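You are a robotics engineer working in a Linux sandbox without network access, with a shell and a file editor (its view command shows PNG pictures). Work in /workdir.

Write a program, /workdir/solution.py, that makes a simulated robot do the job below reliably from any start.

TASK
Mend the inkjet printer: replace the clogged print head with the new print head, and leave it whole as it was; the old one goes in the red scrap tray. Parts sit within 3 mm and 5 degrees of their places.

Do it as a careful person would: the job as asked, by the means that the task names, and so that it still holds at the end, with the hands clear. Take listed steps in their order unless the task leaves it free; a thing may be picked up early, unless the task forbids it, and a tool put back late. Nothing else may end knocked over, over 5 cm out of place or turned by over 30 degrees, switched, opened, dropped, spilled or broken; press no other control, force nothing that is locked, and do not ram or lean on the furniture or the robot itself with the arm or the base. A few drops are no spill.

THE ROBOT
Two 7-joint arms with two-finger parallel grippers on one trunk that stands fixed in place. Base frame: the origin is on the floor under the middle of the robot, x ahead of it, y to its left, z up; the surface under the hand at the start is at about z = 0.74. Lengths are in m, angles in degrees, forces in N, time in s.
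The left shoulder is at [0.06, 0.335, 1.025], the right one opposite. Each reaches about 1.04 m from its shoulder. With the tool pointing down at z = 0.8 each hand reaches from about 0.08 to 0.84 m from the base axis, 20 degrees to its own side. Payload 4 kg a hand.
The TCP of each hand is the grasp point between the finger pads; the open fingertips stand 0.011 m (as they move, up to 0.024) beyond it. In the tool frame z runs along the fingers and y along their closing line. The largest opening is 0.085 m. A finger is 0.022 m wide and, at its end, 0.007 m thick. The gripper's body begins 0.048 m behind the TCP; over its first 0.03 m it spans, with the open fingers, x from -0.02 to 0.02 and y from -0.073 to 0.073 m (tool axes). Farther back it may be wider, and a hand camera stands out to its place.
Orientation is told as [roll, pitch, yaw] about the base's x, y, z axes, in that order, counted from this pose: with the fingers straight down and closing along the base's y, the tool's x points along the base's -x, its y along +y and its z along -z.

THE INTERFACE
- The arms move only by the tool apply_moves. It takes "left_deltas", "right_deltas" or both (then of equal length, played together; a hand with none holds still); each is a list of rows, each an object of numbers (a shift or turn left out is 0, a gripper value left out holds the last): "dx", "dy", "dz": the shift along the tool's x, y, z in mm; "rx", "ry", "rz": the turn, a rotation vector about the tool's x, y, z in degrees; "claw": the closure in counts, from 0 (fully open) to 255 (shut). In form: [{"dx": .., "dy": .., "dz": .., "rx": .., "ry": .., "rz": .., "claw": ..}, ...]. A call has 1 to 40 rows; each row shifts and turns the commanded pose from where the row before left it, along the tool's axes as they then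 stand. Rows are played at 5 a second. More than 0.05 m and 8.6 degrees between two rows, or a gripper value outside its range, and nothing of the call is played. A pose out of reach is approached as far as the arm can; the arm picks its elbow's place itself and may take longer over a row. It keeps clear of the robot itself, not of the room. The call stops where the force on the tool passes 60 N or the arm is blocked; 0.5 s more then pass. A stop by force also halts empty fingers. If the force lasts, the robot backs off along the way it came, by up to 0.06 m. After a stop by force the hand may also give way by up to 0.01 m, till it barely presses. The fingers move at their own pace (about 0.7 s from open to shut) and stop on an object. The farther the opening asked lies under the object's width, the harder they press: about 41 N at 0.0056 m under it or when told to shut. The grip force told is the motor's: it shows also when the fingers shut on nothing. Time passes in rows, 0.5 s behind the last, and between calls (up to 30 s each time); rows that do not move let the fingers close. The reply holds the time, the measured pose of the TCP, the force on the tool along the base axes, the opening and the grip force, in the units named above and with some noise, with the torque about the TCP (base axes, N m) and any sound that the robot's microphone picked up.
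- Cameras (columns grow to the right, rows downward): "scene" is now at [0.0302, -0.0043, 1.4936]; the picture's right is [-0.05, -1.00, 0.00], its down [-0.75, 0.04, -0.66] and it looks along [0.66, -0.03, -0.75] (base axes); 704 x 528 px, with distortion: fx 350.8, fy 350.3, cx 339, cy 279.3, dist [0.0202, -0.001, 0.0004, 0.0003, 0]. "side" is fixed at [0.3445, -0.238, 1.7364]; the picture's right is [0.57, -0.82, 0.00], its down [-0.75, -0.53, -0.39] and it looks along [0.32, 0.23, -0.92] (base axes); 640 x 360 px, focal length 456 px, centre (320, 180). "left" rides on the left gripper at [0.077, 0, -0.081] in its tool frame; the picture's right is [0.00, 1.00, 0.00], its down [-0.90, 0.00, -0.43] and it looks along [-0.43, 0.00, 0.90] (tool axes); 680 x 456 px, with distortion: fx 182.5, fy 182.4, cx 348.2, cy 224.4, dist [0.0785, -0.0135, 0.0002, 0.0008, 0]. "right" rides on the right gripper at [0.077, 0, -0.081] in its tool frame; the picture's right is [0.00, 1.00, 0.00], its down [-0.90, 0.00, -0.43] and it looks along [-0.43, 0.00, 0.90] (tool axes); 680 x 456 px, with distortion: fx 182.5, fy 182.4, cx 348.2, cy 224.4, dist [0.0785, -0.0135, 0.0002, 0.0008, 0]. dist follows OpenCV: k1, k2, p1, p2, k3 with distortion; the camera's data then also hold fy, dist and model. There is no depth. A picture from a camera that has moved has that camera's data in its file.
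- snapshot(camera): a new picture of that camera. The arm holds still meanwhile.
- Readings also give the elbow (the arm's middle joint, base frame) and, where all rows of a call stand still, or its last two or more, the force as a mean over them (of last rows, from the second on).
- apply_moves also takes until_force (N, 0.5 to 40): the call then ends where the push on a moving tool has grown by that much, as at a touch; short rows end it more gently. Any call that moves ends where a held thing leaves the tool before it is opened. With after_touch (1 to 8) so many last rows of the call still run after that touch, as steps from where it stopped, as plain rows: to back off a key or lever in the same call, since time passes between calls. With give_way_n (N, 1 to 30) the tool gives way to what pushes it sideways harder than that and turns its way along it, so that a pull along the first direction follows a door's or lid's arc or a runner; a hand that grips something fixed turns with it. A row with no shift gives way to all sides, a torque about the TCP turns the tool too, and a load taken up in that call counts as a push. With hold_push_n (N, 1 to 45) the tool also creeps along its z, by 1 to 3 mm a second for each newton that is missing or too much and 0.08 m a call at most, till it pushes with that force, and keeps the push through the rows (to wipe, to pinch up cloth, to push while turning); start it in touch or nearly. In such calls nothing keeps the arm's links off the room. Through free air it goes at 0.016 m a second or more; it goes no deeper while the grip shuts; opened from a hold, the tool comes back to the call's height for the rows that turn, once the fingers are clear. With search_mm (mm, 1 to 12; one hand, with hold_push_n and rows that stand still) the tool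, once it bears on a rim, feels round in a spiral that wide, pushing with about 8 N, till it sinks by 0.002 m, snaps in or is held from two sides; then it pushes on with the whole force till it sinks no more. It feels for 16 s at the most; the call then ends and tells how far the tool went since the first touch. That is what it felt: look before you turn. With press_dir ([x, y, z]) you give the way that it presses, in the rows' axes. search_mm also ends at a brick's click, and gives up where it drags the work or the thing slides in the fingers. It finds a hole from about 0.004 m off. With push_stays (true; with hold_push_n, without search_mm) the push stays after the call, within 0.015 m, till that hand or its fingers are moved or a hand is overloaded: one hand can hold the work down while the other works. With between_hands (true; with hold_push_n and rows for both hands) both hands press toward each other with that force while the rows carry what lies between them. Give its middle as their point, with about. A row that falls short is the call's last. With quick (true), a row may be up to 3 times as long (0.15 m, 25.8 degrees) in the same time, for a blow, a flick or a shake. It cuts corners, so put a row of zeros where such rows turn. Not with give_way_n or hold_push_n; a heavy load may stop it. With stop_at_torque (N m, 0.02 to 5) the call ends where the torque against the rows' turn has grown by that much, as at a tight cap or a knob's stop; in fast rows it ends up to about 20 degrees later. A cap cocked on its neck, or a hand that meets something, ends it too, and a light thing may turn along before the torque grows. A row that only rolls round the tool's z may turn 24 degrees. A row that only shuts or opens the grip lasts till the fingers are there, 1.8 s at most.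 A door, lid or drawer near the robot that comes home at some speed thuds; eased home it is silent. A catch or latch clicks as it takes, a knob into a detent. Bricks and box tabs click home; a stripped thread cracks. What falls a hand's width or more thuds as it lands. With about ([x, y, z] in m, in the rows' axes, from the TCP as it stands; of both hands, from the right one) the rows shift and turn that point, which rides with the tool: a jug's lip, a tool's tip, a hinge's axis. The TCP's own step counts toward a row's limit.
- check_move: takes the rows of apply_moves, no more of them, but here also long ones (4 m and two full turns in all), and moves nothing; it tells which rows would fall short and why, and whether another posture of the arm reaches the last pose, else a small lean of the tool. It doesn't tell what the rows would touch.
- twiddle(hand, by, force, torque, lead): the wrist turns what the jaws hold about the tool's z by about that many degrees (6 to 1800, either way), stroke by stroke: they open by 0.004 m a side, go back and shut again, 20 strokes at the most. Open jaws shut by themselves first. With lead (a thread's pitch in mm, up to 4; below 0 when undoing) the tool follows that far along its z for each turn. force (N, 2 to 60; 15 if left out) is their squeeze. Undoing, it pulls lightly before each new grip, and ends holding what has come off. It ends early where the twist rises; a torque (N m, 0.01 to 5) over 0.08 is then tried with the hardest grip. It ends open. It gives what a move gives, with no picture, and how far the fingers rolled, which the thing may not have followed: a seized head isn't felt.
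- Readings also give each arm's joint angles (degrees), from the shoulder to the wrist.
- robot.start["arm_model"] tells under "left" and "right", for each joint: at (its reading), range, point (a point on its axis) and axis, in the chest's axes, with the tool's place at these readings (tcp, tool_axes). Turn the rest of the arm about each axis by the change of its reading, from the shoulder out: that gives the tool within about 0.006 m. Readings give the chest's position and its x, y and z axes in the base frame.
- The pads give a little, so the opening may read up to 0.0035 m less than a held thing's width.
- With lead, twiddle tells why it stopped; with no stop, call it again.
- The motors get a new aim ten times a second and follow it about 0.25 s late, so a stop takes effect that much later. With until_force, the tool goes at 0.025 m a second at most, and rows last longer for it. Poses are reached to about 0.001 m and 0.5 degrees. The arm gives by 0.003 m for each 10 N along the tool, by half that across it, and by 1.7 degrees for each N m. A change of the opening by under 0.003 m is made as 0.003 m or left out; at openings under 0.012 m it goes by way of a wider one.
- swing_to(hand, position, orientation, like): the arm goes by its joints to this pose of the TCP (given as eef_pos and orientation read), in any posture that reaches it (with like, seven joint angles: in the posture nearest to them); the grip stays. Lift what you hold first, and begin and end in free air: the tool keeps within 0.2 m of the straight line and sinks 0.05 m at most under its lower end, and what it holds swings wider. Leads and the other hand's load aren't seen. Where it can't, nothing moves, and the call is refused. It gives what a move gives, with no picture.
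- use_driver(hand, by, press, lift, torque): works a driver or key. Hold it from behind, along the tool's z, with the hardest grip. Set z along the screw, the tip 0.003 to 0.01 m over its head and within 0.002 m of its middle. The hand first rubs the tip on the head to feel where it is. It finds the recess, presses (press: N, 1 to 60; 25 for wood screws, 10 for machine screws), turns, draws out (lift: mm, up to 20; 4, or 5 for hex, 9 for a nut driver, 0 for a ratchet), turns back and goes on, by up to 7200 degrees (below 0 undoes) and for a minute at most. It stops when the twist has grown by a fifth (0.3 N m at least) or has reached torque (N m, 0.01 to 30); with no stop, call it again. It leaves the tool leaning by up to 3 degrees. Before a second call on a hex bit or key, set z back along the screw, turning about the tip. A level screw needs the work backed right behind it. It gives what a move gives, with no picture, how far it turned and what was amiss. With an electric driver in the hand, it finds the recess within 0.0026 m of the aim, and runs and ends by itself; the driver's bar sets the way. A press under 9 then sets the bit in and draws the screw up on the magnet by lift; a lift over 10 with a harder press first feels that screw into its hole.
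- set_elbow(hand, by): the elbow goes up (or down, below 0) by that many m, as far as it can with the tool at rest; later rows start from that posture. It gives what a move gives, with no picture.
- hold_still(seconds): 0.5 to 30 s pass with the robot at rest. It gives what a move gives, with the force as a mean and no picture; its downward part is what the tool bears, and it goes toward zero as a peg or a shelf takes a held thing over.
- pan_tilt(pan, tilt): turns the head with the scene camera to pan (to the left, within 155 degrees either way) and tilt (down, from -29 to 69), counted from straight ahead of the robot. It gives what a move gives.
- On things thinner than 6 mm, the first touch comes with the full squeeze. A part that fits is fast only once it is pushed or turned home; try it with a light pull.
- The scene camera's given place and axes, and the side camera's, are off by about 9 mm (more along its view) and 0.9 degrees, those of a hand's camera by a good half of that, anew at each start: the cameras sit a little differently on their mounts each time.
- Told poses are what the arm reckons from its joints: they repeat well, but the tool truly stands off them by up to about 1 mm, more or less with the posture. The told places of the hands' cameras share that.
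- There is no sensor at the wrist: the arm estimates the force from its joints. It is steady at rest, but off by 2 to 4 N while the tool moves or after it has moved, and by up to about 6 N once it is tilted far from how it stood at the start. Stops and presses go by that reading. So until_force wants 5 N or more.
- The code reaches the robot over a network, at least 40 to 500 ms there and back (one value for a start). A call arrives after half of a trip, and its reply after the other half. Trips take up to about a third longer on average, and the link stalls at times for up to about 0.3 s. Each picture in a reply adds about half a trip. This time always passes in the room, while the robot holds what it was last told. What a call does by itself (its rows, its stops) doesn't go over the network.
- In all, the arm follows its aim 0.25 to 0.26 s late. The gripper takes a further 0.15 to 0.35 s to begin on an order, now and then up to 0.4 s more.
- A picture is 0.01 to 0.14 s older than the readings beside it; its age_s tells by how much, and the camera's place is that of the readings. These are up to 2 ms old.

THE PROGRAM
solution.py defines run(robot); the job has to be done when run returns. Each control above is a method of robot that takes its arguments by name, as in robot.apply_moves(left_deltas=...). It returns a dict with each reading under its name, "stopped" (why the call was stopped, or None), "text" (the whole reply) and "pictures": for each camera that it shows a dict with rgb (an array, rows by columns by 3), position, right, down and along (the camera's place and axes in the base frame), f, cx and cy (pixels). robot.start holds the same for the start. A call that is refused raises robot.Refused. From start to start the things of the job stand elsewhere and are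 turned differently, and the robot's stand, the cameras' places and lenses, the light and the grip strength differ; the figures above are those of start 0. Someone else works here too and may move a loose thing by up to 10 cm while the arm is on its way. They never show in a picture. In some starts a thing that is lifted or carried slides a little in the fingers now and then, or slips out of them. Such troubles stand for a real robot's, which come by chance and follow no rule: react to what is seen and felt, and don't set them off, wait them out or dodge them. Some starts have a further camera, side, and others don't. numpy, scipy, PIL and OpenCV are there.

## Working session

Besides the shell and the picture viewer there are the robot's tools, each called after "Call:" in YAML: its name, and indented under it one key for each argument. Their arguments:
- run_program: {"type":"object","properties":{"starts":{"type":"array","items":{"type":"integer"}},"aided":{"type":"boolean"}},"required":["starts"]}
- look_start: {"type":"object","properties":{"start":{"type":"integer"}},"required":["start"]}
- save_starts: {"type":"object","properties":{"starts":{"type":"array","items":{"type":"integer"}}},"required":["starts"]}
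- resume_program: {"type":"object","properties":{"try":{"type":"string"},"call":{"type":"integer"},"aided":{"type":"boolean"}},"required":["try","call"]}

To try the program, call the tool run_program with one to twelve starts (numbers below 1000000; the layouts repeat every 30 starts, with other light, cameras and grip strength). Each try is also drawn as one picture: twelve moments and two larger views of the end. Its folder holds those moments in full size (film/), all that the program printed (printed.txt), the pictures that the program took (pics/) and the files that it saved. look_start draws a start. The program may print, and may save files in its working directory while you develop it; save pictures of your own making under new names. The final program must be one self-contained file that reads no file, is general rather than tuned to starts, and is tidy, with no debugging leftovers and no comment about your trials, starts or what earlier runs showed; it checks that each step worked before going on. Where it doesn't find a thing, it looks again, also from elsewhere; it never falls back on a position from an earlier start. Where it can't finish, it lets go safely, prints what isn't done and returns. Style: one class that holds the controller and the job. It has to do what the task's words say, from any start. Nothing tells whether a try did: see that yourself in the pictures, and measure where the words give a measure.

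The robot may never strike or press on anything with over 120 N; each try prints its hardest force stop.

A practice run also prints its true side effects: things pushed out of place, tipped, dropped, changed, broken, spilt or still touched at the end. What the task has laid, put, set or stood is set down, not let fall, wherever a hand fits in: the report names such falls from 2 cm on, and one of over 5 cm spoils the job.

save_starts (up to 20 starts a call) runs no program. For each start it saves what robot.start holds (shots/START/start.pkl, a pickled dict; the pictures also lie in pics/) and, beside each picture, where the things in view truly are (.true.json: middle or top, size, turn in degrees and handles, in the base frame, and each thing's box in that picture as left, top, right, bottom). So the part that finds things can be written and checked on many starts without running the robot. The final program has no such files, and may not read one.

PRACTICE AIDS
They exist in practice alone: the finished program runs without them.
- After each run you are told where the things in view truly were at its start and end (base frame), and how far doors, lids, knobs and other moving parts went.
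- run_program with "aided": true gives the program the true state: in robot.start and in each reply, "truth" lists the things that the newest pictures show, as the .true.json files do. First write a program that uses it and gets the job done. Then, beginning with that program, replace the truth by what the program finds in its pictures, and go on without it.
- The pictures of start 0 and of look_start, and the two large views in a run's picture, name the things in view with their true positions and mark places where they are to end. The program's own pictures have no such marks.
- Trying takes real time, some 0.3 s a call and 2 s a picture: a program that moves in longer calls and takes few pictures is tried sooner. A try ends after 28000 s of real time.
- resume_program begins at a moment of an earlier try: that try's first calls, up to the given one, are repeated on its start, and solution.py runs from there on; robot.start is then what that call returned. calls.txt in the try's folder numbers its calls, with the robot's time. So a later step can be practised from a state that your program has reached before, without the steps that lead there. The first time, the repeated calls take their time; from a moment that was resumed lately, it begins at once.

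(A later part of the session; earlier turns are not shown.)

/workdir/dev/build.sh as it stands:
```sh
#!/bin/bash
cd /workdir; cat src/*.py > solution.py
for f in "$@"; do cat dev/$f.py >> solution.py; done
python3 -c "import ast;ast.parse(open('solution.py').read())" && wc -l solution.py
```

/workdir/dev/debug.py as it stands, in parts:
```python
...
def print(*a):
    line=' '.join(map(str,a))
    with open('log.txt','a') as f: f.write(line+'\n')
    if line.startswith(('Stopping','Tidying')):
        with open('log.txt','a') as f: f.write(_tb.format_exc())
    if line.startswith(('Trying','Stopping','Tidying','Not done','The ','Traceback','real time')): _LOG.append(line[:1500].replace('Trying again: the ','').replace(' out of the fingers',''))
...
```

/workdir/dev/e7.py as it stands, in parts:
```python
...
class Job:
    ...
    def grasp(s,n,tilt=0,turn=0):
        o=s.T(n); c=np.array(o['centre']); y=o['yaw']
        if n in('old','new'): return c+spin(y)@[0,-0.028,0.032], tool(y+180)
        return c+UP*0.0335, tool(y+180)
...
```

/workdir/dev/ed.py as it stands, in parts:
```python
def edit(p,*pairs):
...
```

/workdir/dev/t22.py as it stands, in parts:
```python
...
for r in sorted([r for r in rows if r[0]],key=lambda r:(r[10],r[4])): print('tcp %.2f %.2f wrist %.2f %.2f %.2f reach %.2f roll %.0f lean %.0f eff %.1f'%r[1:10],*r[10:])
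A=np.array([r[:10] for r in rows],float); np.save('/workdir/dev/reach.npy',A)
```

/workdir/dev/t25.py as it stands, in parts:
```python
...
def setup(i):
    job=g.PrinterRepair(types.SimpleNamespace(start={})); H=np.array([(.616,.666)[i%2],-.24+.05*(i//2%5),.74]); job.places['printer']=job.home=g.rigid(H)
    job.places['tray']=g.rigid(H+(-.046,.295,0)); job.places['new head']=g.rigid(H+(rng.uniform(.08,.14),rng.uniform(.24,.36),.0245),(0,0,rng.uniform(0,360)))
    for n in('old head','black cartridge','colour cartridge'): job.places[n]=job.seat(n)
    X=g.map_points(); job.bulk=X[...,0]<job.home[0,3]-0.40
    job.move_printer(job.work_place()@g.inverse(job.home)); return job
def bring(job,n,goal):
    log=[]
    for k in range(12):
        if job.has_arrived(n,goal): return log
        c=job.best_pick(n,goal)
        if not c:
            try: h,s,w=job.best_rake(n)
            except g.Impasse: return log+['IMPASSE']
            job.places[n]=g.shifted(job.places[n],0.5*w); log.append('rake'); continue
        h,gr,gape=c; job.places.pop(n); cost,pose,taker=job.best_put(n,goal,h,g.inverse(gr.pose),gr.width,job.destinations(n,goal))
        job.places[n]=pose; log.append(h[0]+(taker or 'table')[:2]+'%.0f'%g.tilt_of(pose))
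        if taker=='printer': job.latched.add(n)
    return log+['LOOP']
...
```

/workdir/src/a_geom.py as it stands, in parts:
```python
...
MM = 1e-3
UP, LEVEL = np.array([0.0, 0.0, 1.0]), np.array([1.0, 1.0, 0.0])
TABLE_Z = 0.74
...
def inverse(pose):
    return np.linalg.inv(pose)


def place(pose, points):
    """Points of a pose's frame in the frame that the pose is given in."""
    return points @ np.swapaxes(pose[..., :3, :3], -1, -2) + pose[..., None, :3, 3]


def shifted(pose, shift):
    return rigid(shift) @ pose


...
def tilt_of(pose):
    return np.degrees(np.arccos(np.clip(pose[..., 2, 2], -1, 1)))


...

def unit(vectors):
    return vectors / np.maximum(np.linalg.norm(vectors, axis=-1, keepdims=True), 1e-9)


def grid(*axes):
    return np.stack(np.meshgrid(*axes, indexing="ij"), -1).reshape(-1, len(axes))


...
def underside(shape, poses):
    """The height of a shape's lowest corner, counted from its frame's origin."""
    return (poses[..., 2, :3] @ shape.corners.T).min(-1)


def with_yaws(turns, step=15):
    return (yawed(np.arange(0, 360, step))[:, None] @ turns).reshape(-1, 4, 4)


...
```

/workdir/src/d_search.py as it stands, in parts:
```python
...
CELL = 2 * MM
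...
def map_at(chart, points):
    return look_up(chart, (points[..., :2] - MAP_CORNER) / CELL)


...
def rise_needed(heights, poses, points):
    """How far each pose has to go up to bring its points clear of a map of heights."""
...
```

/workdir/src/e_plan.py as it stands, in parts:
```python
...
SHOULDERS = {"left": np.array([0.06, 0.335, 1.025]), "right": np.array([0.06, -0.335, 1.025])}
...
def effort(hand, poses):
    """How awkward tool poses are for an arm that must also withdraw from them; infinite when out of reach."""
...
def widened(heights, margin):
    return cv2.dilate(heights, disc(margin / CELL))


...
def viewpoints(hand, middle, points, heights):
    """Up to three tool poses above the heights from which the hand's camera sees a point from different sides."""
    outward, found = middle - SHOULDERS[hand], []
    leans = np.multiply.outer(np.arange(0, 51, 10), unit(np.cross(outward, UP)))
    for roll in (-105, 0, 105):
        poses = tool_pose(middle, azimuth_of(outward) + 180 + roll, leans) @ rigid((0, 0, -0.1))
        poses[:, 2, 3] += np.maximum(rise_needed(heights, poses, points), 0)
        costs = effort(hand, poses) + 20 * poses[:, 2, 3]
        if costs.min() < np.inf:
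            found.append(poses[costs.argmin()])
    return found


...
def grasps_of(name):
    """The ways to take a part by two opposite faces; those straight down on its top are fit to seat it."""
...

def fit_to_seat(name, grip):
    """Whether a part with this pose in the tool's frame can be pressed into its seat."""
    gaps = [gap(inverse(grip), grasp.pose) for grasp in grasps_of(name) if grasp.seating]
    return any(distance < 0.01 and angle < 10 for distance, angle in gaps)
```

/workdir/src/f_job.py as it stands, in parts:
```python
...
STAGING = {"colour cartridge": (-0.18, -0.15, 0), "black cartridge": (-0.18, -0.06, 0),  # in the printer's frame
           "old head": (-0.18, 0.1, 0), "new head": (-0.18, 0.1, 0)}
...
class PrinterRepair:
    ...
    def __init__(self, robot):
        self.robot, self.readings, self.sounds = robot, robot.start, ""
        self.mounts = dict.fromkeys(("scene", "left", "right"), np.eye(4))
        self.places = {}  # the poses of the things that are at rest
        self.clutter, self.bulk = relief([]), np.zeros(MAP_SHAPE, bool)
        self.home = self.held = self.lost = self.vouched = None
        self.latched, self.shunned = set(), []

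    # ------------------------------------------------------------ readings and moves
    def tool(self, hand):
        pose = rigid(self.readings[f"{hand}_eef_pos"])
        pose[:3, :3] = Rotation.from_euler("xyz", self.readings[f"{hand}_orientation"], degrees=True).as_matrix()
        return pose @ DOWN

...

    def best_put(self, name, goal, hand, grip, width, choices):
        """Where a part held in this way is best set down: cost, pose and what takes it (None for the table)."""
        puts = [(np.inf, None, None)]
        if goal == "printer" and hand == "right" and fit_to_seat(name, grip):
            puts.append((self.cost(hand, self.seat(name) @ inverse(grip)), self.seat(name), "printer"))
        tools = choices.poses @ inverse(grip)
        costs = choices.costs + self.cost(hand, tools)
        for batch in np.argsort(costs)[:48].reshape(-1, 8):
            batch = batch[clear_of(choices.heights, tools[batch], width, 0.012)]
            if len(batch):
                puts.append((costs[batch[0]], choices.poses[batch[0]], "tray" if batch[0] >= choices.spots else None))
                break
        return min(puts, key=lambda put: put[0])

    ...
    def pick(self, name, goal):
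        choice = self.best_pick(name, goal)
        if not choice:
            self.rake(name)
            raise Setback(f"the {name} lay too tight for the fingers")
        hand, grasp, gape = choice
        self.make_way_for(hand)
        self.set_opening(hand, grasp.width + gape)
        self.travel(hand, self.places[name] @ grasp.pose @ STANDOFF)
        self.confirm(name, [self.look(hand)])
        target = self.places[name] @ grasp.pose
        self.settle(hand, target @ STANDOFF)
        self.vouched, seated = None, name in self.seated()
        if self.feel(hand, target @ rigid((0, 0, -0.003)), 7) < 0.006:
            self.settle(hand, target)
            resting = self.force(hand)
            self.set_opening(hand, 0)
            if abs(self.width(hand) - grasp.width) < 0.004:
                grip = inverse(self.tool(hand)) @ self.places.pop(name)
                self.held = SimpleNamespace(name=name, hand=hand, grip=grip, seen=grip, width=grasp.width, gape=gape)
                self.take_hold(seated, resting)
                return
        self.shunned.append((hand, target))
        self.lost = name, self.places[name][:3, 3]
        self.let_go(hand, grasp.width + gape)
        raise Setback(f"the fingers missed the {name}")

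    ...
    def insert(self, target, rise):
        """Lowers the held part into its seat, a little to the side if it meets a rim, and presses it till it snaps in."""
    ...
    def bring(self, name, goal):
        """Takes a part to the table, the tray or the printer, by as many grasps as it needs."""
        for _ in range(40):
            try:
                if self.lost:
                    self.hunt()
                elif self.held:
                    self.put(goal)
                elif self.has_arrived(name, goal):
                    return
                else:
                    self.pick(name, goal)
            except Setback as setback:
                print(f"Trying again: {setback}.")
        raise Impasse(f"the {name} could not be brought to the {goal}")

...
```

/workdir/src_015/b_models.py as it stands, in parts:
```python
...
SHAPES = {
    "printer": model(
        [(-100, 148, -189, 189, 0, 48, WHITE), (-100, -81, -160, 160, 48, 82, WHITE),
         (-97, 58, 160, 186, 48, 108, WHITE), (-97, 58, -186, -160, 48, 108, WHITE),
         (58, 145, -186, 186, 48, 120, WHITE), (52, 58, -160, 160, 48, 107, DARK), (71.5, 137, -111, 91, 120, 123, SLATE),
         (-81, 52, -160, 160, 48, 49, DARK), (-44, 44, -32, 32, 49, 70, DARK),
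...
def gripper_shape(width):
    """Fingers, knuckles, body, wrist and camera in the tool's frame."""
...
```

```bash
cd /workdir; cat dev/ed.py; cat dev/debug.py | head -150; cat dev/drops.py
```

```text
def edit(p,*pairs):
    s=open(p).read()
    for a,b in pairs:
        if isinstance(a,tuple):
            assert s.count(a[0])==1,(s.count(a[0]),a)
            i=s.index(a[0]); j=s.index(a[1],i+1) if a[1] else len(s); s=s[:i]+b+s[j:]
        else:
            assert s.count(a)==1,(s.count(a),a); s=s.replace(a,b)
    open(p,'w').write(s)


# ================================================================ development logging
import pickle as _pickle, time as _time, traceback as _tb
_NAMES={'colour cartridge':'colour ink cartridge','black cartridge':'black ink cartridge','old head':'clogged print head','new head':'new print head','tray':'red scrap tray','printer':'inkjet printer'}
import builtins as _bi
_LOG=[]
def print(*a):
    line=' '.join(map(str,a))
    with open('log.txt','a') as f: f.write(line+'\n')
    if line.startswith(('Stopping','Tidying')):
        with open('log.txt','a') as f: f.write(_tb.format_exc())
    if line.startswith(('Trying','Stopping','Tidying','Not done','The ','Traceback','real time')): _LOG.append(line[:1500].replace('Trying again: the ','').replace(' out of the fingers',''))
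np.set_printoptions(suppress=True,linewidth=220)
def _show(T): return 'p%s r%s'%((T[:3,3]*1e3).round(1).tolist(),turn_of(T).round(1).tolist())
def _tp(T): return 'p%s yaw %.1f tilt %.1f'%((T[:3,3]*1e3).round(1).tolist(),yaw_of(T),tilt_of(T))
class _Spy:
    def __init__(s,r): s._r=r; s.truth={}; s.fresh=[]; s.n=0; s.calls=0; s.start=r.start; s.Refused=r.Refused
    def __getattr__(s,k):
        f=getattr(s._r,k)
        def g(**kw):
            rep=f(**kw); s.calls+=1
            if rep.get('truth'):
                s.fresh=rep['truth']
                for o in rep['truth']: s.truth[o['name']]=o
            if k=='snapshot': s.pic=rep['pictures'][kw['camera']]
            elif k=='check_move':
                if 'fall short' in rep['text']: print('      CHECK',rep['text'][:400].replace('\n',' '))
            else:
                h=kw.get('hand') or ('left' if 'left_deltas' in kw else 'right'); rows=kw.get(h+'_deltas',[])
                print('      #%d %s'%(s.calls,k[:5]),h[0],len(rows),'t',rep['t'],rep[h+'_eef_pos'],rep[h+'_orientation'],'F',rep[h+'_force'],'w',rep[h+'_gripper_width'],'j',[round(j) for j in rep[h+'_joint angles']],{a:b for a,b in kw.items() if a=='until_force'} or '',(rep['stopped'] or '')[:90],rep.get('heard',''))
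            return rep
        return g
def _true(spy,name):
    for o in spy.fresh:
        if o['name']==_NAMES[name]:
            T=rigid(o['centre'],(0,0,o['yaw']+90))
            if name=='printer': T[:3,3]-=T[:3,0]*0.024
            if name in('printer','tray'): T[2,3]=0.74
            return T,o['tilt']
def _err(self,name,pose):
    t=_true(self.robot,name)
    if t is None: return '%s: %s'%(name,_tp(pose))
    return '%s: %s ERR %s dyaw %.1f (true tilt %d)'%(name,_tp(pose),((pose-t[0])[:3,3]*1e3).round(1).tolist(),(yaw_of(pose)-yaw_of(t[0])+180)%360-180,t[1])
_fit,_best=fit,best_sighting
def fit(views,group,*a,**k):
    r=_fit(views,group,*a,**k)
    if len(group)>1 or len(a)>3 and np.any(a[3]): print('    fit share %.2f'%r[2],'mount',_show(r[1]))
    return r
_twin=best_way_round; _QUIET=[0]
def best_way_round(*a):
    r=_twin(*a)
    if r is not a[2]: print('    twin merit %.2f amiss %.3f vs %.2f %.3f'%(r.merit,r.amiss,a[2].merit,a[2].amiss),'SURE' if r.sure else 'unsure',_tp(r.pose))
    return r
def best_sighting(*a,**k):
    r=_best(*a,**k)
    if not _QUIET[0]: print('    sighting e %.2f c %.2f o %.2f'%(r.edges,r.colours,r.odds),'m %.2f'%r.merit,'SURE' if r.sure else 'unsure',_tp(r.pose))
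    return r
class _Debug(PrinterRepair):
    def look(self,camera):
        v=super().look(camera); r=self.robot; r.n+=1; tag='%03d_%s'%(r.n,camera)
        print('    look',tag)
        state={k:x for k,x in vars(self).items() if k not in('robot','readings','clutter','bulk')}
        _pickle.dump(dict(r.pic,hand=camera,rep={k:x for k,x in self.readings.items() if k!='pictures'},truth=r.fresh,state=state),open(tag+'.pkl','wb'))
        return v
    def survey(self):
        super().survey(); np.savez_compressed('clutter.npz',clutter=self.clutter,bulk=self.bulk)
        print('  survey',[_tp(self.places[n]) for n in('tray','new head')])
    def rake(self,name):
        print('RAKE',name); super().rake(name)
    def confirm(self,name,view):
        print('  confirm',name); super().confirm(name,view); print('  confirmed',_err(self,name,self.places[name]))
    def measure_printer(self,*a):
        super().measure_printer(*a); print('  measured',_err(self,'printer',self.places['printer']),'mount',_show(self.mounts['right']))
    def hunt(self):
        n=self.lost[0]; print('HUNT',self.lost); t=_time.time(); super().hunt(); print('  found',_err(self,n,self.places[n]),'%.0f s'%(_time.time()-t))
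    def see_grip(self,view):
        s=super().see_grip(view); h=self.held; T=self.tool(h.hand)
        print('  grip known',_err(self,h.name,T@h.grip))
        if s is not None: print('  grip seen ',_err(self,h.name,T@s),'| vs ref %.1f mm %.1f deg'%(gap(h.seen,s)[0]*1e3,gap(h.seen,s)[1]))
        return s
    def best_pick(self,name,goal):
        t=_time.time(); r=super().best_pick(name,goal)
        if r: print('PICK',name,goal,r[0],'seating',r[1].seating,'w',round(r[1].width*1e3),'gape',r[2],_tp(self.places[name]@r[1].pose@DOWN),'%.1f s'%(_time.time()-t))
        return r
    def put(self,goal):
        print('PUT',self.held.name,goal); super().put(goal)
    def slide_printer(self,goal):
        print('SLIDE to',_tp(goal)); return super().slide_printer(goal)
def run(robot):
    t=_time.time()
    try: _Debug(_Spy(robot)).mend()
    except Exception: print(_tb.format_exc())
    print('real time %.0f s, cpu %.0f s'%(_time.time()-t,_time.process_time())); _bi.print(' | '.join(_LOG)[-1400:])


class _Debug(_Debug):
    """practice only: lets each part go once over the printer, to exercise the recovery"""
    def follow(self,hand,path):
        if not hasattr(self,'dropped'): self.dropped=set(); self.rng=np.random.default_rng(int(_time.time()*1000)%2**31)
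        h=self.held
        if h and h.hand==hand and len(path)>8 and (h.name,len(self.latched)) not in self.dropped:
            local=(inverse(self.places['printer'])@path@h.grip)[:,:3,3]
            over=np.flatnonzero((local[:,0]>-0.1)&(abs(local[:,1])<0.19)&(local[:,0]<0.1)&(local[:,2]>0.13))
            if len(over)>2:
                self.dropped.add((h.name,len(self.latched)))
                if self.rng.random()<0.6:
                    k=max(int(self.rng.choice(over))-2,0); rows=rows_along(np.concatenate([[self.tool(hand)],path]))[:k+4]
                    rows[k]['claw']=round(255*(1-(h.width+0.02)/WIDEST)); self.held=None; self.play(hand,rows+STILL)
                    self.lost=h.name,(self.tool(hand)@h.grip)[:3,3]
                    raise Setback(f'the {h.name} TESTDROP')
        super().follow(hand,path)
```

```bash
cd /workdir; cp -r src src_018; cd dev; cat > /tmp/e1.py <<'EOF'
import sys; sys.path.insert(0,'/workdir/dev')
from ed import edit
edit('/workdir/src/a_geom.py',
('''def unit(vectors):''','''def alike(poses, pose):
    """Which poses lie near a pose and are turned about the same way."""
    near = np.linalg.norm(poses[..., :2, 3] - pose[:2, 3], axis=-1) < 0.06
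    return near & (np.einsum("...ij,ij", poses[..., :3, :3], pose[:3, :3]) > 2.96)


def unit(vectors):'''))
edit('/workdir/src/f_job.py',
('''        self.latched, self.shunned = set(), []
''','''        self.latched = set()
        self.shunned, self.left_behind = [], []  # tool poses that failed, and poses that the part at hand was taken from
'''),
(('''        costs = effort(hand, poses)
        for pose in (pose for owner''','''    def best_put'''),
'''        return effort(hand, poses) + 4 * sum(alike(poses, pose) for owner, pose in self.shunned if owner == hand)

    def destinations(self, name, goal):
        """Poses in which a part may be set down, each with the cost of all the grasps from there to its goal."""
        shape, grasps, heights = SHAPES[name], grasps_of(name), widened(self.heights(name), CELL)
        turns = with_yaws(shape.rests)
        turns[:, 2, 3] = -underside(shape, turns)
        wish = place(self.places["printer"], np.array([STAGING[name]]))[0]
        spots = wish * LEVEL + grid(*[np.arange(-0.18, 0.19, 0.03)] * 2, [TABLE_Z])
        spots = spots[map_at(widened(heights + self.bulk, 0.06), spots) < TABLE_Z + 0.005]
        spots = spots[np.argsort(np.linalg.norm(spots - wish, axis=1))[:14]]
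        poses = shifted(turns, spots[:, None]).reshape(-1, 4, 4)
        stops = 7 + 10 * np.linalg.norm((poses[:, :3, 3] - wish) * LEVEL, axis=1)
        stops += 6 * sum(alike(poses, pose) for pose in self.left_behind)
        finisher = "left" if goal == "tray" else "right"
        handy = np.min([effort(finisher, poses @ grasp.pose) for grasp in grasps if grasp.seating], 0)
        costs = stops + np.where(tilt_of(poses) < 1, np.minimum(handy, 6), 60)
        on_table = len(poses)
        if goal == "tray":
            poses = np.concatenate([poses, self.places["tray"] @ shifted(turns, 0.004 * UP)])
            stops, costs = np.append(stops, np.full(len(turns), np.inf)), np.append(costs, tilt_of(turns) / 90)
        efforts = np.concatenate([grasp_efforts(grasp, poses, heights) for grasp in grasps])
        for _ in range(3):
            costs = np.minimum(costs, stops + (efforts + (efforts + costs).min(1, keepdims=True)).min(0))
        return SimpleNamespace(poses=poses, costs=costs, on_table=on_table, heights=heights)

'''),
('batch[0] >= choices.spots','batch[0] >= choices.on_table'),
('''                grip = inverse(self.tool(hand)) @ self.places.pop(name)
''','''                self.left_behind.append(self.places.pop(name))
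                grip = inverse(self.tool(hand)) @ self.left_behind[-1]
'''),
('''        for _ in range(40):
            try:
                if self.lost:''','''        self.left_behind.clear()
        for _ in range(40):
            try:
                if self.lost:'''),
)
edit('/workdir/src/e_plan.py',
('''def fit_to_seat''','''def grasp_efforts(grasp, poses, heights):
    """For each hand, the cost of a grasp on a part in each of the poses; infinite where it plainly lacks room."""
    tools = poses @ grasp.pose
    efforts = np.array([effort(hand, tools) for hand in SHOULDERS]) + grasp.cost
    reachable = np.flatnonzero(efforts.min(0) < np.inf)
    if len(reachable):
        corners = np.vstack([grid(*box.T) for box in gripper_shape(grasp.width + 0.014).boxes])
        efforts[:, reachable[rise_needed(heights, tools[reachable], corners) > -2 * MM]] = np.inf
    return efforts


def fit_to_seat'''))
edit('/workdir/dev/t25.py',("log=[]\n","log=[]; job.left_behind.clear()\n"),("job.places.pop(n); cost","job.left_behind.append(job.places.pop(n)); cost"))
EOF
python3 /tmp/e1.py; cat > t26.py <<'EOF'
import sys; sys.argv=['','x','0','0']
exec(open('t25.py').read())
job=setup(3)
for n in ('black cartridge','colour cartridge','old head'):
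    t=time.time(); G_=g.grasps_of(n); t1=time.time(); d=job.destinations(n,'printer' if 'cart' in n else 'tray'); print(n,len(G_),len(d.poses),t1-t,time.time()-t1)
    R=len(g.SHAPES[n].rests); c=d.costs[:d.on_table].reshape(-1,24,R)
    print(g.SHAPES[n].rests[:,2,:3].round(1).tolist()); np.set_printoptions(linewidth=200); print(c.min(0).T.round(0))
EOF
python3 t26.py
```

```text
black cartridge 288 2016 0.05683493614196777 0.92643141746521
[[-0.0, 0.0, 1.0], [1.0, 0.0, 0.0], [-0.0, 1.0, 0.0], [-0.0, -1.0, 0.0], [-1.0, 0.0, 0.0], [-0.0, 0.0, -1.0]]
[[ 7.  7.  7.  7.  7.  7.  7.  7.  7.  7.  7.  7.  7.  7.  7.  7.  7.  7.  7.  7.  7.  7.  7.  7.]
 [29. 29. 22. 29. 23. 23. 23. 24. 25. 25. 29. 29. 29. 29. 22. 22. 21. 21. 21. 21. 21. 24. 22. 29.]
 [23. 24. 25. 25. 29. 29. 29. 23. 22. 22. 21. 21. 21. 21. 21. 24. 22. 29. 29. 29. 22. 29. 23. 23.]
 [21. 21. 21. 24. 22. 29. 29. 29. 22. 29. 23. 23. 23. 24. 25. 25. 29. 29. 29. 23. 22. 22. 21. 21.]
 [29. 29. 22. 22. 21. 21. 21. 21. 21. 24. 22. 29. 29. 29. 22. 29. 23. 23. 23. 24. 25. 25. 29. 29.]
 [37. 37. 37. 38. 37. 37. 37. 37. 37. 37. 37. 37. 37. 37. 37. 38. 37. 37. 37. 37. 37. 37. 37. 37.]]
colour cartridge 288 2016 0.05295228958129883 0.8682942390441895
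[[-0.0, 0.0, 1.0], [1.0, 0.0, 0.0], [-0.0, 1.0, 0.0], [-0.0, -1.0, 0.0], [-1.0, 0.0, 0.0], [-0.0, 0.0, -1.0]]
[[ 7.  7.  7.  7.  7.  7.  7.  7.  7.  7.  7.  7.  7.  7.  7.  7.  7.  7.  7.  7.  7.  7.  7.  7.]
 [29. 29. 29. 24. 23. 23. 24. 25. 25. 30. 30. 30. 29. 29. 29. 22. 21. 21. 21. 21. 21. 29. 22. 29.]
 [24. 25. 25. 30. 30. 30. 30. 29. 29. 22. 21. 21. 22. 22. 22. 29. 22. 30. 30. 30. 30. 24. 23. 23.]
 [22. 22. 22. 29. 22. 30. 30. 30. 30. 24. 23. 23. 24. 25. 25. 30. 30. 30. 30. 29. 29. 22. 21. 21.]
 [29. 29. 29. 22. 21. 21. 21. 21. 21. 29. 22. 29. 29. 29. 29. 24. 23. 23. 24. 25. 25. 30. 30. 30.]
 [37. 37. 37. 38. 37. 38. 37. 37. 37. 38. 37. 38. 37. 37. 37. 38. 37. 38. 37. 37. 37. 38. 37. 38.]]
old head 386 2160 0.21885275840759277 1.4451062679290771
[[-0.0, 0.0, 1.0], [1.0, 0.0, 0.0], [-0.0, 1.0, 0.0], [-0.0, -1.0, 0.0], [-1.0, 0.0, 0.0], [-0.5, 0.0, -0.8]]
[[ 7.  7.  7.  7.  7.  7.  7.  7.  7.  7.  7.  7.  7.  7.  7.  7.  7.  7.  7.  7.  7.  7.  7.  7.]
 [ 9.  9.  9.  9.  9.  9.  9.  9.  9.  9.  9.  9.  9.  9.  9.  9.  9.  9.  9.  9.  9.  9.  9.  9.]
 [ 9.  9.  9.  9.  9.  9.  9.  9.  9.  9.  9.  9.  9.  9.  9.  9.  9.  9.  9.  9.  9.  9.  9.  9.]
 [ 9.  9.  9.  9.  9.  9.  9.  9.  9.  9.  9.  9.  9.  9.  9.  9.  9.  9.  9.  9.  9.  9.  9.  9.]
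 [ 9.  9.  9.  9.  9.  9.  9.  9.  9.  9.  9.  9.  9.  9.  9.  9.  9.  9.  9.  9.  9.  9.  9.  9.]
 [10. 10. 10. 10. 10. 10. 10. 10. 10. 10. 10. 10. 10. 10. 10. 10. 10. 10. 10. 10. 10. 10. 10. 10.]]
```

```bash
cd /workdir/dev; (timeout 560 python3 t25.py table 1 500 > /tmp/t1.txt &); timeout 560 python3 t25.py bay 2 500 > /tmp/b1.txt; sleep 12; wc -l /tmp/t1.txt /tmp/b1.txt; grep -c LOOP /tmp/t1.txt /tmp/b1.txt; grep -c IMPASSE /tmp/t1.txt /tmp/b1.txt; grep -h -E "LOOP|IMPASSE" /tmp/t1.txt /tmp/b1.txt | cut -c1-160 | head -40;  grep -h -E "\] ([5-9]|1[0-2]) \[" /tmp/t1.txt /tmp/b1.txt | cut -c1-200 | head -40
```

```text
  116 /tmp/t1.txt
  108 /tmp/b1.txt
  224 total
/tmp/t1.txt:0
/tmp/b1.txt:0
/tmp/t1.txt:0
/tmp/b1.txt:0
6 new head printer [0.099 0.242] top [-0.5 -0.  -0.8] 7 ['rake', 'rake', 'rake', 'rake', 'rta90', 'lta0', 'rpr0']
0 new head printer [0.015 0.073] top [-0.   0.5 -0.8] 5 ['rake', 'rake', 'lta90', 'lta0', 'rpr0']
22 black cartridge table [0.018 0.134] top [ 0. -1.  0.] 5 ['rake', 'rake', 'rake', 'rta90', 'lta0']
3 new head printer [ 0.012 -0.127] top [-0.5  0.  -0.8] 5 ['rake', 'rake', 'rta90', 'lta0', 'rpr0']
```

```bash
cd /workdir/dev; (timeout 500 python3 t25.py nominal 0 > /tmp/n0.txt &); timeout 500 python3 t25.py nominal 1 > /tmp/n1.txt; sleep 10; cat /tmp/n0.txt /tmp/n1.txt | cut -d']' -f2- | sort | uniq -c; cd ..; dev/build.sh debug drops
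```

```text
     20  [['rta0'], ['rta0'], ['rta0', 'ltr0'], ['lta0', 'rpr0'], ['rpr0'], ['rpr0']]
     19  [['rta0'], ['rta0'], ['rtr0'], ['lta0', 'rpr0'], ['rpr0'], ['rpr0']]
      1  [['rta0'], ['rta0'], ['rtr0'], ['rta0', 'rpr0'], ['rpr0'], ['rpr0']]
1567 solution.py
```

Call:
run_program:
  starts: [3,2,11,13,17,20,22,23,24,26]
  aided: true

```text
start 3: the program ran to its end; ended at 2327 s after 1098 calls; force stops 0; side effects: none; picture: runs/018_start3/film.png
truly, at the start (base frame, m): new print head middle [0.756, 0.075, 0.765], turned -109.0 degrees; black ink cartridge middle [0.621, -0.174, 0.85], turned -90.0 degrees; colour ink cartridge middle [0.621, -0.201, 0.85], turned -90.0 degrees; clogged print head middle [0.616, -0.19, 0.835], turned -90.0 degrees; scrap tray top [0.57, 0.105, 0.744], turned -90.0 degrees; red scrap tray middle [0.57, 0.105, 0.755], turned -90.0 degrees; inkjet printer middle [0.64, -0.19, 0.802], turned -90.0 degrees; key cap middle [0.523, -0.611, 0.746], turned -116.0 degrees; key cap middle [0.582, -0.612, 0.746], turned -125.0 degrees; key cap middle [0.633, -0.612, 0.746], turned -59.0 degrees; key cap middle [0.527, -0.663, 0.746], turned -79.0 degrees; key cap middle [0.578, -0.665, 0.746], turned -107.0 degrees; key cap middle [0.632, -0.666, 0.746], turned -59.0 degrees
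truly, at the end (base frame, m): new print head middle [0.615, -0.191, 0.835], turned -90.0 degrees; black ink cartridge middle [0.62, -0.175, 0.85], turned -90.0 degrees; colour ink cartridge middle [0.403, -0.311, 0.755], turned 88.0 degrees; clogged print head middle [0.572, 0.105, 0.769], turned 31.0 degrees; scrap tray top [0.57, 0.105, 0.744], turned -90.0 degrees; key cap middle [0.523, -0.611, 0.746], turned -116.0 degrees; key cap middle [0.527, -0.663, 0.746], turned -79.0 degrees; key cap middle [0.582, -0.612, 0.746], turned -125.0 degrees; key cap middle [0.578, -0.665, 0.746], turned -107.0 degrees; key cap middle [0.633, -0.612, 0.746], turned -59.0 degrees; key cap middle [0.632, -0.666, 0.746], turned -59.0 degrees
way round. | colour cartridge lies another way round. | colour cartridge lies another way round. | colour cartridge lies another way round. | colour cartridge lies another way round. | colour cartridge lies another way round. | colour cartridge lies another way round. | colour cartridge lies another way round. | colour cartridge lies another way round. | colour cartridge lies another way round. | colour cartridge lies another way round. | colour cartridge lies another way round. | colour cartridge lies another way round. | colour cartridge lies another way round. | colour cartridge lies another way round. | colour cartridge lies another way round. | colour cartridge lies another way round. | colour cartridge lies another way round. | colour cartridge lies another way round. | colour cartridge lies another way round. | colour cartridge lies another way round. | colour cartridge lies another way round. | colour cartridge lies another way round. | colour cartridge lies another way round. | colour cartridge lies another way round. | colour cartridge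 lies another way round. | colour cartridge lies another way round. | colour cartridge lies another way round. | colour cartridge lies another way round. | colour cartridge lies another way round. | Stopping: the colour cartridge could not be brought to the printer. Not done: colour cartridge to the printer. | real time 2572 s, cpu 493 s

start 2: the program ran to its end; ended at 1297 s after 515 calls; force stops 0; side effects: none; picture: runs/018_start2/film.png
truly, at the start (base frame, m): new print head middle [0.73, 0.071, 0.765], turned -154.0 degrees; black ink cartridge middle [0.621, -0.224, 0.85], turned -90.0 degrees; colour ink cartridge middle [0.621, -0.251, 0.85], turned -90.0 degrees; clogged print head middle [0.616, -0.24, 0.835], turned -90.0 degrees; scrap tray top [0.57, 0.055, 0.744], turned -90.0 degrees; inkjet printer middle [0.64, -0.24, 0.802], turned -90.0 degrees; key cap middle [0.523, -0.662, 0.746], turned -116.0 degrees; red scrap tray middle [0.57, 0.055, 0.755], turned -90.0 degrees; key cap middle [0.582, -0.662, 0.746], turned -125.0 degrees; key cap middle [0.632, -0.662, 0.746], turned -59.0 degrees; key cap middle [0.527, -0.713, 0.746], turned -79.0 degrees; key cap middle [0.578, -0.715, 0.746], turned -107.0 degrees; key cap middle [0.632, -0.717, 0.746], turned -59.0 degrees
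truly, at the end (base frame, m): new print head middle [0.617, -0.239, 0.835], turned -89.0 degrees; black ink cartridge middle [0.622, -0.223, 0.85], turned -89.0 degrees; colour ink cartridge middle [0.622, -0.25, 0.85], turned -88.0 degrees; clogged print head middle [0.572, 0.054, 0.769], turned 44.0 degrees; scrap tray top [0.57, 0.055, 0.744], turned -90.0 degrees; key cap middle [0.523, -0.662, 0.746], turned -116.0 degrees; key cap middle [0.527, -0.713, 0.746], turned -79.0 degrees; key cap middle [0.582, -0.662, 0.746], turned -125.0 degrees; key cap middle [0.578, -0.715, 0.746], turned -107.0 degrees; key cap middle [0.632, -0.662, 0.746], turned -59.0 degrees
black cartridge slipped. | black cartridge TESTDROP. | new head TESTDROP. | black cartridge TESTDROP. | black cartridge lies another way round. | black cartridge slipped. | The new head and both cartridges are seated, and the old head lies in the tray. | real time 1620 s, cpu 270 s

start 11: the program ran to its end; ended at 1095 s after 448 calls; force stops 0; side effects: none; picture: runs/018_start11/film.png
truly, at the start (base frame, m): new print head middle [0.716, 0.195, 0.765], turned -43.0 degrees; black ink cartridge middle [0.621, -0.074, 0.85], turned -90.0 degrees; colour ink cartridge middle [0.621, -0.101, 0.85], turned -90.0 degrees; clogged print head middle [0.616, -0.09, 0.835], turned -90.0 degrees; scrap tray top [0.57, 0.205, 0.744], turned -90.0 degrees; inkjet printer middle [0.64, -0.09, 0.802], turned -90.0 degrees; red scrap tray middle [0.57, 0.205, 0.755], turned -90.0 degrees
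truly, at the end (base frame, m): new print head middle [0.619, -0.098, 0.835], turned -92.0 degrees; black ink cartridge middle [0.624, -0.082, 0.85], turned -93.0 degrees; colour ink cartridge middle [0.623, -0.11, 0.85], turned -92.0 degrees; clogged print head middle [0.567, 0.205, 0.769], turned -15.0 degrees; scrap tray top [0.57, 0.205, 0.744], turned -90.0 degrees; key cap middle [0.523, -0.512, 0.746], turned -116.0 degrees; key cap middle [0.527, -0.563, 0.746], turned -79.0 degrees; key cap middle [0.578, -0.565, 0.746], turned -107.0 degrees; key cap middle [0.582, -0.512, 0.746], turned -125.0 degrees; key cap middle [0.632, -0.512, 0.746], turned -59.0 degrees; key cap middle [0.632, -0.567, 0.746], turned -59.0 degrees
colour cartridge TESTDROP. | fingers missed the new head. | new head TESTDROP. | black cartridge TESTDROP. | The new head and both cartridges are seated, and the old head lies in the tray. | real time 1435 s, cpu 229 s

start 13: the program ran to its end; ended at 1753 s after 759 calls; force stops 0; side effects: none; picture: runs/018_start13/film.png
truly, at the start (base frame, m): new print head middle [0.789, 0.153, 0.765], turned 16.0 degrees; black ink cartridge middle [0.671, -0.124, 0.85], turned -90.0 degrees; colour ink cartridge middle [0.671, -0.151, 0.85], turned -90.0 degrees; clogged print head middle [0.666, -0.14, 0.835], turned -90.0 degrees; scrap tray top [0.62, 0.155, 0.744], turned -90.0 degrees; inkjet printer middle [0.69, -0.14, 0.802], turned -90.0 degrees; red scrap tray middle [0.62, 0.155, 0.755], turned -90.0 degrees; key cap middle [0.573, -0.561, 0.746], turned -116.0 degrees
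truly, at the end (base frame, m): new print head middle [0.666, -0.142, 0.835], turned -91.0 degrees; black ink cartridge middle [0.672, -0.126, 0.85], turned -92.0 degrees; colour ink cartridge middle [0.671, -0.154, 0.85], turned -92.0 degrees; clogged print head middle [0.62, 0.158, 0.769], turned -30.0 degrees; scrap tray top [0.62, 0.155, 0.744], turned -90.0 degrees; key cap middle [0.573, -0.561, 0.746], turned -116.0 degrees; key cap middle [0.577, -0.613, 0.746], turned -79.0 degrees; key cap middle [0.632, -0.562, 0.746], turned -125.0 degrees; key cap middle [0.628, -0.615, 0.746], turned -107.0 degrees
colour cartridge TESTDROP. | black cartridge TESTDROP. | black cartridge lies another way round. | new head TESTDROP. | black cartridge TESTDROP. | black cartridge is not where it was. | black cartridge lies another way round. | colour cartridge TESTDROP. | colour cartridge is not where it was. | colour cartridge lies another way round. | The new head and both cartridges are seated, and the old head lies in the tray. | real time 2125 s, cpu 391 s

start 17: the program ran to its end; ended at 802 s after 349 calls; force stops 0; side effects: none; picture: runs/018_start17/film.png
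truly, at the start (base frame, m): new print head middle [0.759, 0.03, 0.765], turned -129.0 degrees; black ink cartridge middle [0.671, -0.224, 0.85], turned -90.0 degrees; colour ink cartridge middle [0.671, -0.251, 0.85], turned -90.0 degrees; clogged print head middle [0.666, -0.24, 0.835], turned -90.0 degrees; scrap tray top [0.62, 0.055, 0.744], turned -90.0 degrees; red scrap tray middle [0.62, 0.055, 0.755], turned -90.0 degrees; inkjet printer middle [0.69, -0.24, 0.802], turned -90.0 degrees
truly, at the end (base frame, m): new print head middle [0.665, -0.241, 0.835], turned -90.0 degrees; black ink cartridge middle [0.67, -0.225, 0.85], turned -91.0 degrees; colour ink cartridge middle [0.67, -0.253, 0.85], turned -90.0 degrees; clogged print head middle [0.619, 0.056, 0.769], turned -60.0 degrees; scrap tray top [0.62, 0.055, 0.744], turned -90.0 degrees; key cap middle [0.573, -0.661, 0.746], turned -116.0 degrees; key cap middle [0.577, -0.713, 0.746], turned -79.0 degrees; key cap middle [0.632, -0.662, 0.746], turned -125.0 degrees
old head TESTDROP. | new head TESTDROP. | black cartridge TESTDROP. | The new head and both cartridges are seated, and the old head lies in the tray. | real time 1022 s, cpu 158 s

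start 20: the program ran to its end; ended at 1436 s after 608 calls; force stops 0; side effects: none; picture: runs/018_start20/film.png
truly, at the start (base frame, m): new print head middle [0.739, 0.169, 0.765], turned -116.0 degrees; black ink cartridge middle [0.621, -0.174, 0.85], turned -90.0 degrees; colour ink cartridge middle [0.621, -0.201, 0.85], turned -90.0 degrees; clogged print head middle [0.616, -0.19, 0.835], turned -90.0 degrees; scrap tray top [0.57, 0.105, 0.744], turned -90.0 degrees; red scrap tray middle [0.57, 0.105, 0.755], turned -90.0 degrees; inkjet printer middle [0.64, -0.19, 0.802], turned -90.0 degrees; leaflet middle [0.902, 0.116, 0.873], turned -88.0 degrees
truly, at the end (base frame, m): new print head middle [0.612, -0.194, 0.835], turned -92.0 degrees; black ink cartridge middle [0.618, -0.178, 0.85], turned -92.0 degrees; colour ink cartridge middle [0.617, -0.205, 0.85], turned -92.0 degrees; clogged print head middle [0.568, 0.103, 0.769], turned 0.0 degrees; scrap tray top [0.57, 0.105, 0.744], turned -90.0 degrees; key cap middle [0.523, -0.611, 0.746], turned -116.0 degrees; key cap middle [0.527, -0.663, 0.746], turned -79.0 degrees; key cap middle [0.582, -0.612, 0.746], turned -125.0 degrees; key cap middle [0.578, -0.665, 0.746], turned -107.0 degrees; key cap middle [0.633, -0.612, 0.746], turned -59.0 degrees; key cap middle [0.632, -0.666, 0.746], turned -59.0 degrees
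black cartridge TESTDROP. | black cartridge lies another way round. | black cartridge lies another way round. | black cartridge lies another way round. | new head TESTDROP. | black cartridge TESTDROP. | colour cartridge is not where it was. | colour cartridge TESTDROP. | The new head and both cartridges are seated, and the old head lies in the tray. | real time 1771 s, cpu 308 s

start 22: the program ran to its end; ended at 1104 s after 397 calls; force stops 0; side effects: none; picture: runs/018_start22/film.png
truly, at the start (base frame, m): new print head middle [0.76, 0.155, 0.765], turned 84.0 degrees; black ink cartridge middle [0.671, -0.124, 0.85], turned -90.0 degrees; colour ink cartridge middle [0.671, -0.151, 0.85], turned -90.0 degrees; clogged print head middle [0.666, -0.14, 0.835], turned -90.0 degrees; scrap tray top [0.62, 0.155, 0.744], turned -90.0 degrees; red scrap tray middle [0.62, 0.155, 0.755], turned -90.0 degrees; inkjet printer middle [0.69, -0.14, 0.802], turned -90.0 degrees
truly, at the end (base frame, m): new print head middle [0.76, 0.155, 0.765], turned 84.0 degrees; black ink cartridge middle [0.607, -0.15, 0.839], turned -2.0 degrees; colour ink cartridge middle [0.38, -0.342, 0.766], turned -15.0 degrees; clogged print head middle [0.665, -0.143, 0.835], turned -92.0 degrees; scrap tray top [0.62, 0.155, 0.744], turned -90.0 degrees; key cap middle [0.573, -0.561, 0.746], turned -116.0 degrees; key cap middle [0.577, -0.613, 0.746], turned -79.0 degrees; key cap middle [0.632, -0.562, 0.746], turned -125.0 degrees; key cap middle [0.628, -0.615, 0.746], turned -107.0 degrees
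black cartridge TESTDROP. | Stopping: the black cartridge is not to be found. Not done: black cartridge to the table, old head to the tray, new head to the printer, black cartridge to the printer, colour cartridge to the printer. | real time 1618 s, cpu 417 s

start 23: the program ran to its end; ended at 1544 s after 747 calls; force stops 0; side effects: none; picture: runs/018_start23/film.png
truly, at the start (base frame, m): new print head middle [0.766, 0.137, 0.765], turned -53.0 degrees; black ink cartridge middle [0.671, -0.124, 0.85], turned -90.0 degrees; colour ink cartridge middle [0.671, -0.151, 0.85], turned -90.0 degrees; clogged print head middle [0.666, -0.14, 0.835], turned -90.0 degrees; scrap tray top [0.62, 0.155, 0.744], turned -90.0 degrees; red scrap tray middle [0.62, 0.155, 0.755], turned -90.0 degrees; inkjet printer middle [0.69, -0.14, 0.802], turned -90.0 degrees; key cap middle [0.573, -0.561, 0.746], turned -116.0 degrees
truly, at the end (base frame, m): new print head middle [0.766, 0.137, 0.765], turned -53.0 degrees; black ink cartridge middle [0.378, -0.226, 0.75], turned -61.0 degrees; colour ink cartridge middle [0.38, -0.345, 0.766], turned -30.0 degrees; clogged print head middle [0.662, -0.148, 0.835], turned -92.0 degrees; scrap tray top [0.62, 0.155, 0.744], turned -90.0 degrees; key cap middle [0.573, -0.561, 0.746], turned -116.0 degrees; key cap middle [0.577, -0.613, 0.746], turned -79.0 degrees; key cap middle [0.632, -0.562, 0.746], turned -125.0 degrees; key cap middle [0.628, -0.615, 0.746], turned -107.0 degrees
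nother way round. | black cartridge lies another way round. | black cartridge lies another way round. | black cartridge lies another way round. | black cartridge lies another way round. | black cartridge lies another way round. | black cartridge lies another way round. | black cartridge lies another way round. | black cartridge lies another way round. | black cartridge lies another way round. | black cartridge lies another way round. | black cartridge lies another way round. | black cartridge lies another way round. | black cartridge lies another way round. | black cartridge lies another way round. | black cartridge lies another way round. | black cartridge lies another way round. | black cartridge lies another way round. | black cartridge lies another way round. | black cartridge lies another way round. | black cartridge lies another way round. | black cartridge lies another way round. | black cartridge lies another way round. | black cartridge lies another way round. | black cartridge lies another way round. | black cartridge lies another way round. | black cartridge lies another way round. | black cartridge lies another way round. | Stopping: the black cartridge could not be brought to the table. Not done: black cartridge to the table, old head to the tray, new head to the printer, black cartridge to the printer, colour cartridge to the printer. | real time 1806 s, cpu 342 s

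start 24: the program ran to its end; ended at 1572 s after 681 calls; force stops 0; side effects: none; picture: runs/018_start24/film.png
truly, at the start (base frame, m): new print head middle [0.715, 0.173, 0.765], turned -96.0 degrees; black ink cartridge middle [0.621, -0.124, 0.85], turned -90.0 degrees; colour ink cartridge middle [0.621, -0.151, 0.85], turned -90.0 degrees; clogged print head middle [0.616, -0.14, 0.835], turned -90.0 degrees; scrap tray top [0.57, 0.155, 0.744], turned -90.0 degrees; red scrap tray middle [0.57, 0.155, 0.755], turned -90.0 degrees; inkjet printer middle [0.64, -0.14, 0.802], turned -90.0 degrees
truly, at the end (base frame, m): new print head middle [0.613, -0.143, 0.835], turned -92.0 degrees; black ink cartridge middle [0.619, -0.127, 0.85], turned -92.0 degrees; colour ink cartridge middle [0.618, -0.155, 0.85], turned -91.0 degrees; clogged print head middle [0.582, 0.153, 0.752], turned -106.0 degrees; scrap tray top [0.57, 0.155, 0.744], turned -90.0 degrees; key cap middle [0.523, -0.561, 0.746], turned -116.0 degrees; key cap middle [0.527, -0.613, 0.746], turned -79.0 degrees; key cap middle [0.582, -0.562, 0.746], turned -125.0 degrees; key cap middle [0.578, -0.615, 0.746], turned -107.0 degrees; key cap middle [0.633, -0.562, 0.746], turned -59.0 degrees; key cap middle [0.632, -0.616, 0.746], turned -59.0 degrees
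colour cartridge TESTDROP. | colour cartridge lay too tight for the fingers. | colour cartridge is not where it was. | colour cartridge lies another way round. | colour cartridge lies another way round. | colour cartridge lies another way round. | colour cartridge lies another way round. | colour cartridge lies another way round. | colour cartridge lies another way round. | colour cartridge lies another way round. | colour cartridge lies another way round. | colour cartridge lies another way round. | colour cartridge lies another way round. | colour cartridge lies another way round. | old head TESTDROP. | new head TESTDROP. | black cartridge TESTDROP. | colour cartridge TESTDROP. | The new head and both cartridges are seated, and the old head lies in the tray. | real time 1899 s, cpu 361 s

start 26: the program ran to its end; ended at 998 s after 420 calls; force stops 0; side effects: none; picture: runs/018_start26/film.png
truly, at the start (base frame, m): new print head middle [0.729, 0.117, 0.765], turned 66.0 degrees; black ink cartridge middle [0.621, -0.124, 0.85], turned -90.0 degrees; colour ink cartridge middle [0.621, -0.151, 0.85], turned -90.0 degrees; clogged print head middle [0.616, -0.14, 0.835], turned -90.0 degrees; scrap tray top [0.57, 0.155, 0.744], turned -90.0 degrees; inkjet printer middle [0.64, -0.14, 0.802], turned -90.0 degrees; red scrap tray middle [0.57, 0.155, 0.755], turned -90.0 degrees; key cap middle [0.523, -0.561, 0.746], turned -116.0 degrees; key cap middle [0.582, -0.562, 0.746], turned -125.0 degrees; key cap middle [0.633, -0.562, 0.746], turned -59.0 degrees; key cap middle [0.527, -0.613, 0.746], turned -79.0 degrees; key cap middle [0.578, -0.615, 0.746], turned -107.0 degrees
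truly, at the end (base frame, m): new print head middle [0.615, -0.144, 0.835], turned -92.0 degrees; black ink cartridge middle [0.621, -0.128, 0.85], turned -92.0 degrees; colour ink cartridge middle [0.62, -0.155, 0.85], turned -92.0 degrees; clogged print head middle [0.571, 0.155, 0.769], turned -30.0 degrees; scrap tray top [0.57, 0.155, 0.744], turned -90.0 degrees; key cap middle [0.523, -0.561, 0.746], turned -116.0 degrees; key cap middle [0.527, -0.613, 0.746], turned -79.0 degrees; key cap middle [0.582, -0.562, 0.746], turned -125.0 degrees; key cap middle [0.578, -0.615, 0.746], turned -107.0 degrees; key cap middle [0.633, -0.562, 0.746], turned -59.0 degrees; key cap middle [0.632, -0.616, 0.746], turned -59.0 degrees
colour cartridge TESTDROP. | black cartridge TESTDROP. | black cartridge lies another way round. | black cartridge TESTDROP. | The new head and both cartridges are seated, and the old head lies in the tray. | real time 1332 s, cpu 206 s
```

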